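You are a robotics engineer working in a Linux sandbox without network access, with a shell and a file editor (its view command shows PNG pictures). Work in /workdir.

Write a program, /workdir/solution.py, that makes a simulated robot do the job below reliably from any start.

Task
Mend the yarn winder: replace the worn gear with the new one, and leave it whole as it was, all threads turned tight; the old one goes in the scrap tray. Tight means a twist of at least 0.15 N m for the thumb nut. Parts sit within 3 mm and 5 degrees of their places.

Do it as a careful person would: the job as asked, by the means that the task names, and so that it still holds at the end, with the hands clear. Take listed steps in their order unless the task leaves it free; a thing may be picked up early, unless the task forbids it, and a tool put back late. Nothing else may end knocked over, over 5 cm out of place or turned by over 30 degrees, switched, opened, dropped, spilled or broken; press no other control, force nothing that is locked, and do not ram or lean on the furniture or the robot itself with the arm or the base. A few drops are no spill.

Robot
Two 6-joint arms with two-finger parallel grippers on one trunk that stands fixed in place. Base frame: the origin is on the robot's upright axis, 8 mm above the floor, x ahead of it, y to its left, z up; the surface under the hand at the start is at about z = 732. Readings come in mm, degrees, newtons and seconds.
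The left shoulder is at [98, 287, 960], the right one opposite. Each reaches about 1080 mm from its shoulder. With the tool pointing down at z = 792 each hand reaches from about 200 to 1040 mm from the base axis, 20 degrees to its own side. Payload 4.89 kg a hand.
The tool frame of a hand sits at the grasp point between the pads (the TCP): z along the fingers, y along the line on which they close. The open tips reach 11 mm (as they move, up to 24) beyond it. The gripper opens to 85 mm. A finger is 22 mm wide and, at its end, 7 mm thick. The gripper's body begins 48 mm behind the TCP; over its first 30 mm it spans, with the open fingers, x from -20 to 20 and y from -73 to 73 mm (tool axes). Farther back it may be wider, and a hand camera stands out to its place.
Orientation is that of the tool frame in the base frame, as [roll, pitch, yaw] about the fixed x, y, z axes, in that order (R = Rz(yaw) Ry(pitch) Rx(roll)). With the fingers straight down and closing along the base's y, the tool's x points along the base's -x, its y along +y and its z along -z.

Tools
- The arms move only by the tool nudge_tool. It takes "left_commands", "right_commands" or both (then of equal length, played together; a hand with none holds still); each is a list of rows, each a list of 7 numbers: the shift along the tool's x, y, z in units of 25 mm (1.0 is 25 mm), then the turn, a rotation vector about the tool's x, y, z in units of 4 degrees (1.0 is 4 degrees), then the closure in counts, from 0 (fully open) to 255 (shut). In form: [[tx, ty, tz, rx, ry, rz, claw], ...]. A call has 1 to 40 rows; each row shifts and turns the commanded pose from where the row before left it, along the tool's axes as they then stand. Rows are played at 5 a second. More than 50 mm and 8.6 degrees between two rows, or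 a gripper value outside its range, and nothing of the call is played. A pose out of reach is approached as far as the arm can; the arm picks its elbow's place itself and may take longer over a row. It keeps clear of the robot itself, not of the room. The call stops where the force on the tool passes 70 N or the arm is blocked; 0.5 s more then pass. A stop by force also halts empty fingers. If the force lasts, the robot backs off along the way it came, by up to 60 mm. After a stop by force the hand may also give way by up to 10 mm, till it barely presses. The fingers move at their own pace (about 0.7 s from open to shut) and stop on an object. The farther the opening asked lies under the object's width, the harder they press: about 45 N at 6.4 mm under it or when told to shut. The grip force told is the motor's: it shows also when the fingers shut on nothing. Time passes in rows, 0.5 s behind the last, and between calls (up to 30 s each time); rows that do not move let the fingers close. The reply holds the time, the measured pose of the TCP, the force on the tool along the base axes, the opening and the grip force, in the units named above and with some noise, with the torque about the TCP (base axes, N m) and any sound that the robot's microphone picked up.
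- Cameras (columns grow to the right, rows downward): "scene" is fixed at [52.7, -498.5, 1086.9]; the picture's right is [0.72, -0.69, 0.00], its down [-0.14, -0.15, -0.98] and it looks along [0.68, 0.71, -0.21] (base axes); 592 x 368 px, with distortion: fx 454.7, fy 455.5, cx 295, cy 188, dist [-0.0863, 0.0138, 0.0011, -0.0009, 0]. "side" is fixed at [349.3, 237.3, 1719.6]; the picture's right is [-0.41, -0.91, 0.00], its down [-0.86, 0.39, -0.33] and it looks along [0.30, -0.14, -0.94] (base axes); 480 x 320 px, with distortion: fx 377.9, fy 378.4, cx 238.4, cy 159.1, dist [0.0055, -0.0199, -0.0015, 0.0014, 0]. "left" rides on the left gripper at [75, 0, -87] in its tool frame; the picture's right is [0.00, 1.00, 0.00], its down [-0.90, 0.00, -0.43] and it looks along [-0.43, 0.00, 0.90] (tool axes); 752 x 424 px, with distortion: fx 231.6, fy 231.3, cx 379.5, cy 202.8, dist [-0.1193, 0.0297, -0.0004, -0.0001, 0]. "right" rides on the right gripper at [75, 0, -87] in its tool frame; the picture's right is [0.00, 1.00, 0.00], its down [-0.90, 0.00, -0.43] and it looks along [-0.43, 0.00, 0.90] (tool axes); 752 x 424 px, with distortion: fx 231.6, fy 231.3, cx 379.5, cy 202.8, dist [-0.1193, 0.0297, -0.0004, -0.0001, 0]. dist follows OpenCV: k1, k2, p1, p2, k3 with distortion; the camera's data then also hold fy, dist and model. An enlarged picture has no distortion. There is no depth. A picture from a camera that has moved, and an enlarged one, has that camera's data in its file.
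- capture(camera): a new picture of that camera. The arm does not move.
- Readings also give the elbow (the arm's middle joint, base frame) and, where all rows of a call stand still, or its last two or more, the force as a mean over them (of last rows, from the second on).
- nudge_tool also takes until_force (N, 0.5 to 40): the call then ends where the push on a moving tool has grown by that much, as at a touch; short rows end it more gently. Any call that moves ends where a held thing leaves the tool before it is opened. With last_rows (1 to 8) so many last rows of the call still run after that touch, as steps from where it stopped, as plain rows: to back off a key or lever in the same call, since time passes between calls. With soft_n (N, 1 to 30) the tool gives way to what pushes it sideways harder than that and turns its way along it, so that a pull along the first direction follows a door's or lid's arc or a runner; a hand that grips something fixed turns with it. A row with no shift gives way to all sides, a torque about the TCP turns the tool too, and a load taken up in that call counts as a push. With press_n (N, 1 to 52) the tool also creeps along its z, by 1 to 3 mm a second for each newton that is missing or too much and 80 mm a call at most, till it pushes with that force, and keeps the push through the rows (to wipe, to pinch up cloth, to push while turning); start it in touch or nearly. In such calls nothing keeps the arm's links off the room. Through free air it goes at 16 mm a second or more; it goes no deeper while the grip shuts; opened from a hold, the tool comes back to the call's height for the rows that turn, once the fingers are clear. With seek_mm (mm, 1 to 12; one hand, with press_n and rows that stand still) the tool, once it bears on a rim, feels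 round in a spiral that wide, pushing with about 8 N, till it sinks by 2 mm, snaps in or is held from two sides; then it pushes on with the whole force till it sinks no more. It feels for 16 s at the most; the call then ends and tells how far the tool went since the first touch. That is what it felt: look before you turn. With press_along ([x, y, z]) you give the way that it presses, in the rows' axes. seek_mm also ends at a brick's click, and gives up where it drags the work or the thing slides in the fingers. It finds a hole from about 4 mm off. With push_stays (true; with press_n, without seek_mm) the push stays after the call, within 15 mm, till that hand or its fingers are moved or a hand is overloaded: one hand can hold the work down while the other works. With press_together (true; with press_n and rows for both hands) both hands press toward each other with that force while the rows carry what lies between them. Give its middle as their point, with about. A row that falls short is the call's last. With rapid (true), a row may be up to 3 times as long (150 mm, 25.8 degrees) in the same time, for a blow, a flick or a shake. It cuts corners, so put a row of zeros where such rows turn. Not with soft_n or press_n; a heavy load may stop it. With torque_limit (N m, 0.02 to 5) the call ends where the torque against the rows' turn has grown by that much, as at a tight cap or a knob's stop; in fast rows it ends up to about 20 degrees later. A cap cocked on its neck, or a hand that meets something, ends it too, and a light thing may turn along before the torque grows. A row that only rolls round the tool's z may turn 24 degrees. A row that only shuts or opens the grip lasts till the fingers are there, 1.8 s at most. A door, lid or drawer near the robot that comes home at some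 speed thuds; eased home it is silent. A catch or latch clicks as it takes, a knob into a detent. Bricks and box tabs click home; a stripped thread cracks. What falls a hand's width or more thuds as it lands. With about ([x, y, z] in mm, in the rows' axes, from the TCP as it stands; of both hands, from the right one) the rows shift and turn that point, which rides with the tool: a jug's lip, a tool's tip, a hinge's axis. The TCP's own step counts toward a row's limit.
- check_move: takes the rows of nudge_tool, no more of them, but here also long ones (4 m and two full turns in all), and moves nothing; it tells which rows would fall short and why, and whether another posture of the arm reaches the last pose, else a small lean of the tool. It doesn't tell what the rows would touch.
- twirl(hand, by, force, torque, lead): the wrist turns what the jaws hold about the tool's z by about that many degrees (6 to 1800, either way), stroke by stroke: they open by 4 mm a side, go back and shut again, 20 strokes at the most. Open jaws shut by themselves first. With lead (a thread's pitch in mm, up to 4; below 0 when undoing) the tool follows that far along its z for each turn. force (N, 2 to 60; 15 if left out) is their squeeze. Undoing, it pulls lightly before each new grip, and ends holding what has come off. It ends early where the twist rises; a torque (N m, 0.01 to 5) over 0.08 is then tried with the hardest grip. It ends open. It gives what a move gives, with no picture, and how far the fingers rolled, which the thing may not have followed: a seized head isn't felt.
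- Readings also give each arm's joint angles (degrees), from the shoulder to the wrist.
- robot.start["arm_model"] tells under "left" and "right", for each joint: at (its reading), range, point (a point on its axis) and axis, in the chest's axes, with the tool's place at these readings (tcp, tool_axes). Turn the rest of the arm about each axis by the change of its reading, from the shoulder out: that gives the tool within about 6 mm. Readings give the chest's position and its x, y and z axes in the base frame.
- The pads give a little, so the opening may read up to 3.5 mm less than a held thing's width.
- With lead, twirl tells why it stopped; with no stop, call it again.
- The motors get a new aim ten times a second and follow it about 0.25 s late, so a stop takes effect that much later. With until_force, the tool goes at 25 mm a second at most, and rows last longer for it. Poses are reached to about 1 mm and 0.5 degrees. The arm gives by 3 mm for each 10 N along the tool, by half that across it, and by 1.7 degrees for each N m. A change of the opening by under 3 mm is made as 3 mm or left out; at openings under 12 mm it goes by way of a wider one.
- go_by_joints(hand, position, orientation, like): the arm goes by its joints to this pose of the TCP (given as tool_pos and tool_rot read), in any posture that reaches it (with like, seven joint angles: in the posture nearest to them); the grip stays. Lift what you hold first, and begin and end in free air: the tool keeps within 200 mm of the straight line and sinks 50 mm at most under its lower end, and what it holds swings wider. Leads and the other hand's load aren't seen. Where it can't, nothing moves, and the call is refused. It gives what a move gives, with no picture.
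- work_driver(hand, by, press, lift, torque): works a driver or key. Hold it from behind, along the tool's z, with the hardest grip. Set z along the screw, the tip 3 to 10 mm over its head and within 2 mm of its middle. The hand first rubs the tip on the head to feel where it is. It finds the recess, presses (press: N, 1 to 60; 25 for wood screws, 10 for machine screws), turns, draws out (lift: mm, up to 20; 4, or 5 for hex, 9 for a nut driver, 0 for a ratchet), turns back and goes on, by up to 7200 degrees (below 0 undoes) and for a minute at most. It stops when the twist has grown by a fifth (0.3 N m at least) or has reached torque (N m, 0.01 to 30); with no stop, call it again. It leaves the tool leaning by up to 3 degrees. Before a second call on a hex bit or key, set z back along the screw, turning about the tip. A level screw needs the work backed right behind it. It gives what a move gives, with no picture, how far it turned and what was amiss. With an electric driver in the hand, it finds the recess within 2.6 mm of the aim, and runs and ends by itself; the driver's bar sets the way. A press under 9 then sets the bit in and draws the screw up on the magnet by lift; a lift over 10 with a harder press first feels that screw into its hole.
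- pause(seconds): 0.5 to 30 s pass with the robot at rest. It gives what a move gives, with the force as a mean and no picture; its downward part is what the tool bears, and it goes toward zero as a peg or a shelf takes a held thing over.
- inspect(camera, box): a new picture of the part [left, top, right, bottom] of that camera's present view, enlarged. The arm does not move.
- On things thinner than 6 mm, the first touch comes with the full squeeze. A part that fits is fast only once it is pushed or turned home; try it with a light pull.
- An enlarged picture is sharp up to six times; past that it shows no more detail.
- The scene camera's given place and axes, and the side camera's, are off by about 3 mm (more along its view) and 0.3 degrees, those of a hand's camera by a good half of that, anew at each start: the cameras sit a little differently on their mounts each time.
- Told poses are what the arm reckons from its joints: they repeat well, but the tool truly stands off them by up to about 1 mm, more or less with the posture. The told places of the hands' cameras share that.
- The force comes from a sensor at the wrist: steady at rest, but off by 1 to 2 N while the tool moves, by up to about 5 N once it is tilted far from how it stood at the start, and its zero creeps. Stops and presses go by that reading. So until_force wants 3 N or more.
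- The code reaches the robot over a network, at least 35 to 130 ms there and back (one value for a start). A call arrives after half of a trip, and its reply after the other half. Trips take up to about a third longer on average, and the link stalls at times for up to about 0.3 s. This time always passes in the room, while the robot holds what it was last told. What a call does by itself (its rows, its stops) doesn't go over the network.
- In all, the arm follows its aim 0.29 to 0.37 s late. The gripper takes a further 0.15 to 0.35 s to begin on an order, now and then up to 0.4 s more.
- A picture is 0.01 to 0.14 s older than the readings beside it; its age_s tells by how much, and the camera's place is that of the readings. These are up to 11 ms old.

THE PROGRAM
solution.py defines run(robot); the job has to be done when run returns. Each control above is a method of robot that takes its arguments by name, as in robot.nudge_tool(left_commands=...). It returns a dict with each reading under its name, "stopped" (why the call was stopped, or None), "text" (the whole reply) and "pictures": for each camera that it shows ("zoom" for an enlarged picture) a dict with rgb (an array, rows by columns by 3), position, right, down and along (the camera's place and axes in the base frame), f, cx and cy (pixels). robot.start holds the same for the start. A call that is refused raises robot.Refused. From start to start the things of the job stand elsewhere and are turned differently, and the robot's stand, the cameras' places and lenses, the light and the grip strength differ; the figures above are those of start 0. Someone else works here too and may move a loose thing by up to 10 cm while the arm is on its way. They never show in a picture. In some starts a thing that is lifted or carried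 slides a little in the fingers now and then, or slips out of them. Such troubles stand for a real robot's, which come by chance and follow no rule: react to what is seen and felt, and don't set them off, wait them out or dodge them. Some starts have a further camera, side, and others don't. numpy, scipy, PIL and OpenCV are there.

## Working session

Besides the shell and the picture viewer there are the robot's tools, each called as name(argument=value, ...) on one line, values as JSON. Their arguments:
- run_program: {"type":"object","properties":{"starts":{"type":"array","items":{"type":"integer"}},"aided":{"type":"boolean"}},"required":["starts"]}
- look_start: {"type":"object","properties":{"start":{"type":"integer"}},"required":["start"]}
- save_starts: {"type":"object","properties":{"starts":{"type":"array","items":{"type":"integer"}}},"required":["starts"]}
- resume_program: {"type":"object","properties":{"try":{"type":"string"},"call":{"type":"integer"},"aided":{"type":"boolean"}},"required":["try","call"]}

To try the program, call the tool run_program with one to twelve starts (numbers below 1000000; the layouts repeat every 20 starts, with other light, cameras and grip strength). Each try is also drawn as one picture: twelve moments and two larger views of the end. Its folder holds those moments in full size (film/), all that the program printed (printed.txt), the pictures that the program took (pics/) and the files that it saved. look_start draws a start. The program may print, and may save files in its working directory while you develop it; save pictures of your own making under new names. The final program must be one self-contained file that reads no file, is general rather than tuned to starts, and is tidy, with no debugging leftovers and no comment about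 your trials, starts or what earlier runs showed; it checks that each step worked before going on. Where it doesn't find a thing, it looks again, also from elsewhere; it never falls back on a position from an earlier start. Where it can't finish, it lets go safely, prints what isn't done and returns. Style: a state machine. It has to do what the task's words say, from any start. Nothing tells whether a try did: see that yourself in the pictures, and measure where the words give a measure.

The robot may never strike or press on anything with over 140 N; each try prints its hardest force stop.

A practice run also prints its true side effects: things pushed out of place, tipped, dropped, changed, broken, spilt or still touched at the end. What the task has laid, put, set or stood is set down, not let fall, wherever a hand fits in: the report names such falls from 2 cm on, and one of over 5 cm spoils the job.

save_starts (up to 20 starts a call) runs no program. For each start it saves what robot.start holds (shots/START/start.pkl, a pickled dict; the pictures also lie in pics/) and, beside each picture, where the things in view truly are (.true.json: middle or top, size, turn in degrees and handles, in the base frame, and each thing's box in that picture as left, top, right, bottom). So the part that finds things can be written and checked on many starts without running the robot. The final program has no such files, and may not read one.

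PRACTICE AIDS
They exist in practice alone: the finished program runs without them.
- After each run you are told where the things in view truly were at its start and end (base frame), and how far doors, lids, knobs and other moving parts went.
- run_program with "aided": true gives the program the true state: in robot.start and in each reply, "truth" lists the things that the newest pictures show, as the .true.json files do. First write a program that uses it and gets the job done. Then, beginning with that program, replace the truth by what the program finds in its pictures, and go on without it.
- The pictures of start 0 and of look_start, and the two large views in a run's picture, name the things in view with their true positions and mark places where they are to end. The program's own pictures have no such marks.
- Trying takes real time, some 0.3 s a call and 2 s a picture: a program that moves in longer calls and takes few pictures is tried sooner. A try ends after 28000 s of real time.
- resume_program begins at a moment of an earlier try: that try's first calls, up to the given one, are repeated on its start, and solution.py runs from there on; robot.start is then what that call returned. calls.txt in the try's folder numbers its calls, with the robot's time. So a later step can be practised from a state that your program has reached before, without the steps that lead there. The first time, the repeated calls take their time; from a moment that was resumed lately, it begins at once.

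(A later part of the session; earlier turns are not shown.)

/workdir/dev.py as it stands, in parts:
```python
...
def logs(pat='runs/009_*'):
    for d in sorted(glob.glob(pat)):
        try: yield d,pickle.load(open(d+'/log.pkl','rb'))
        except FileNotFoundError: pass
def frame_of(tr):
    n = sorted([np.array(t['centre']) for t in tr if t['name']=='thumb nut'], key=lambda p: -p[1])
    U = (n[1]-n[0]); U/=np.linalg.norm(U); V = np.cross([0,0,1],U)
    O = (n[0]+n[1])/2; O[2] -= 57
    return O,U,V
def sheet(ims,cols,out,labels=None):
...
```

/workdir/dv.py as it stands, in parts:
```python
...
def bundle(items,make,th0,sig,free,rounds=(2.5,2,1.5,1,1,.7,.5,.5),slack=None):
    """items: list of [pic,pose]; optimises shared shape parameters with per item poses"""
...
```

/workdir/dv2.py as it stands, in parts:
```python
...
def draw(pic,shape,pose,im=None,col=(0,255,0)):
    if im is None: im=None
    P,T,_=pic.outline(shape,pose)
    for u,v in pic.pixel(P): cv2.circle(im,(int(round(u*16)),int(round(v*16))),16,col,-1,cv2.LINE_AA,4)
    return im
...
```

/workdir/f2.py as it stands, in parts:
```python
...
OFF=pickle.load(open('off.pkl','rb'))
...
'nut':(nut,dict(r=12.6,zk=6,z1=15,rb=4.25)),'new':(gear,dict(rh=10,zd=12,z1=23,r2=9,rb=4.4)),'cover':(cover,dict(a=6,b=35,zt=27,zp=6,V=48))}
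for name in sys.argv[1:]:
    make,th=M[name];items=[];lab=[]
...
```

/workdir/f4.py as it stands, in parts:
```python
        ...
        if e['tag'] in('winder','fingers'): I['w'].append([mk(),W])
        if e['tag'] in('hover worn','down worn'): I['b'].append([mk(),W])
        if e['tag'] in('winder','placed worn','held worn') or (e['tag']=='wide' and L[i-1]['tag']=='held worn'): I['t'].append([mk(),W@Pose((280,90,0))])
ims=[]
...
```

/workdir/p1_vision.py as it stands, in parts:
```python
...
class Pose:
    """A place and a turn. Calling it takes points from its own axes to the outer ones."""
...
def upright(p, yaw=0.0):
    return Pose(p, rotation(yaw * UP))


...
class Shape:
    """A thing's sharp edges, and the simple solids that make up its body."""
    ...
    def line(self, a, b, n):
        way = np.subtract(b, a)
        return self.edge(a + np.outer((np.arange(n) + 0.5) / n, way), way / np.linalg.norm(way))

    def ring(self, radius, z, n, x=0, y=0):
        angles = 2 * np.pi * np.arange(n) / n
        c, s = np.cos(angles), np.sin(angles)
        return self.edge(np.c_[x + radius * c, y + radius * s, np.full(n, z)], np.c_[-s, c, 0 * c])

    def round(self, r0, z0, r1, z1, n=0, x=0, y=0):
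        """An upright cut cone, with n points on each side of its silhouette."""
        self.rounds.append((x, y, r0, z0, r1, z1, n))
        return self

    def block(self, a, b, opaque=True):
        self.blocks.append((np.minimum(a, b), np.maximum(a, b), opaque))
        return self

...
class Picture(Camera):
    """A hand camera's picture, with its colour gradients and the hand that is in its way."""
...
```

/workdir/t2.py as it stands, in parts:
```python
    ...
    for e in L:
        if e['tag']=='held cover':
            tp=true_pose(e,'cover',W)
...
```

View /workdir/pics/a.png

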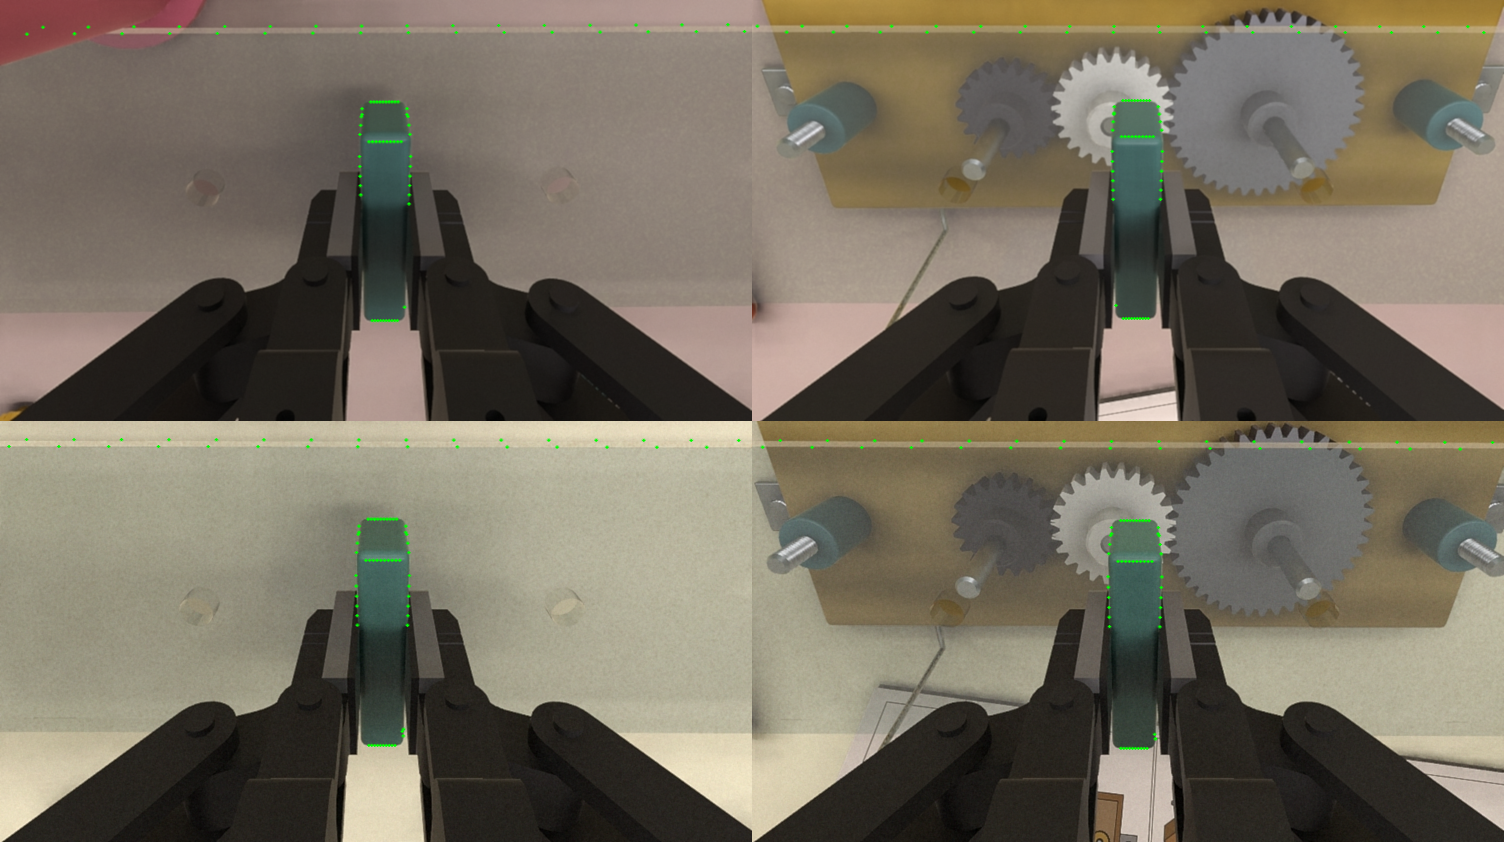

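```bash
cd /workdir && cat > f6.py <<'E'
import sys; sys.argv=['']; src=open('f2.py').read(); exec(src)
def cover3(rh,rb):
    a,b,zt,bb,Uu=5.8,29.4,27,29.4,143
    s=Shape().block((-a,-b,6),(a,b,zt))
    for d in(-1,1):
        s.line((d*a,-27,zt),(d*a,27,zt),20).line((-4,d*bb,6),(4,d*bb,6),8)
        s.line((-140,d*48,6),(140,d*48,6),24).ring(rh,6,20,54*d)
    return s.line((-4,b,zt),(4,b,zt),8).line((-140,-48,0),(140,-48,0),24)
M={'cover':(cover3,dict(rh=5,rb=5))}
sys.argv=['','cover']
exec(src[src.index('for name in sys.argv'):])
def bare(a,z,b,bn,zn,rp,zp,rs,zs,rt,zt,rq,zq,rh,zh,ug):
    s=Shape().block((-148,-55,0),(148,55,16))
    for d in(-1,1):
        s.line((d*a,-50,z),(d*a,50,z),16).round(rp,18,rp,zp,4,d*125).ring(rp,18,16,d*125).ring(rp,zp,16,d*125)
        u=54*d;s.round(rs,42,rs,zs,6,u).ring(rs,zs,16,u).ring(rt,zt,16,u).ring(rh,zh,16,u).round(rh,28,rh,zh,3,u)
        s.round(rq,43,rq,zq,4,125*d).ring(rq,zq,16,125*d)
    return s.line((-143,b,z),(143,b,z),40).line((-143,-bn,zn),(143,-bn,zn),40)
I=[]
for d,L in logs():
    O,U,V=frame_of(L[2]['truth']);W=upright(O,np.degrees(np.arctan2(U[1],U[0])))
    if d.endswith(('t10','t4')): continue
    for i,e in enumerate(L):
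        if e['tag'] in('hover worn','held new','held cover','placed cover','hover cover') and np.linalg.norm(e['aim'][:2]-O[:2])<30:
            I.append([Picture(e['pic'],Pose(e['p'],e['R']),e['w'],OFF[d,e['hand']]),W])
        if e['tag']=='wide' and L[i-1]['tag']=='held worn': I.append([Picture(e['pic'],Pose(e['p'],e['R']),e['w'],OFF[d,e['hand']]),W])
sh,tot=bundle(I,bare,dict(a=148.5,z=17,b=55,bn=55,zn=17,rp=11,zp=42,rs=4,zs=73,rt=3,zt=74,rq=4,zq=59,rh=10,zh=41,ug=10),dict(z=.3,zn=.3),np.array([1,1,.3,0,0,.3]))
print(tot.mean(0).round(2),tot.std(0).round(2))
sheet([draw(p,sh,q) for p,q in I[6:12]],2,'pics/a.png')
E
python3 f6.py | grep -v runs/
```

```text
{'rh': 4.85, 'rb': 5.0} score [0.75 0.79 0.84]
cover 34 mean [ 0.1  -0.06  0.11] sd [0.74 0.49 0.37] score [0.76 0.81 0.87]
{'a': 149.31, 'z': 16.57, 'b': 55.15, 'bn': 55.0, 'zn': 17.0, 'rp': 10.89, 'zp': 42.32, 'rs': 3.98, 'zs': 73.77, 'rt': 3.97, 'zt': 73.76, 'rq': 3.95, 'zq': 58.46, 'rh': 10.05, 'zh': 40.77, 'ug': 10.0} score [0.4  0.71 0.79]
[ 0.17 -0.14 -0.11  0.    0.   -0.04] [0.6  0.35 0.26 0.   0.   0.11]
```

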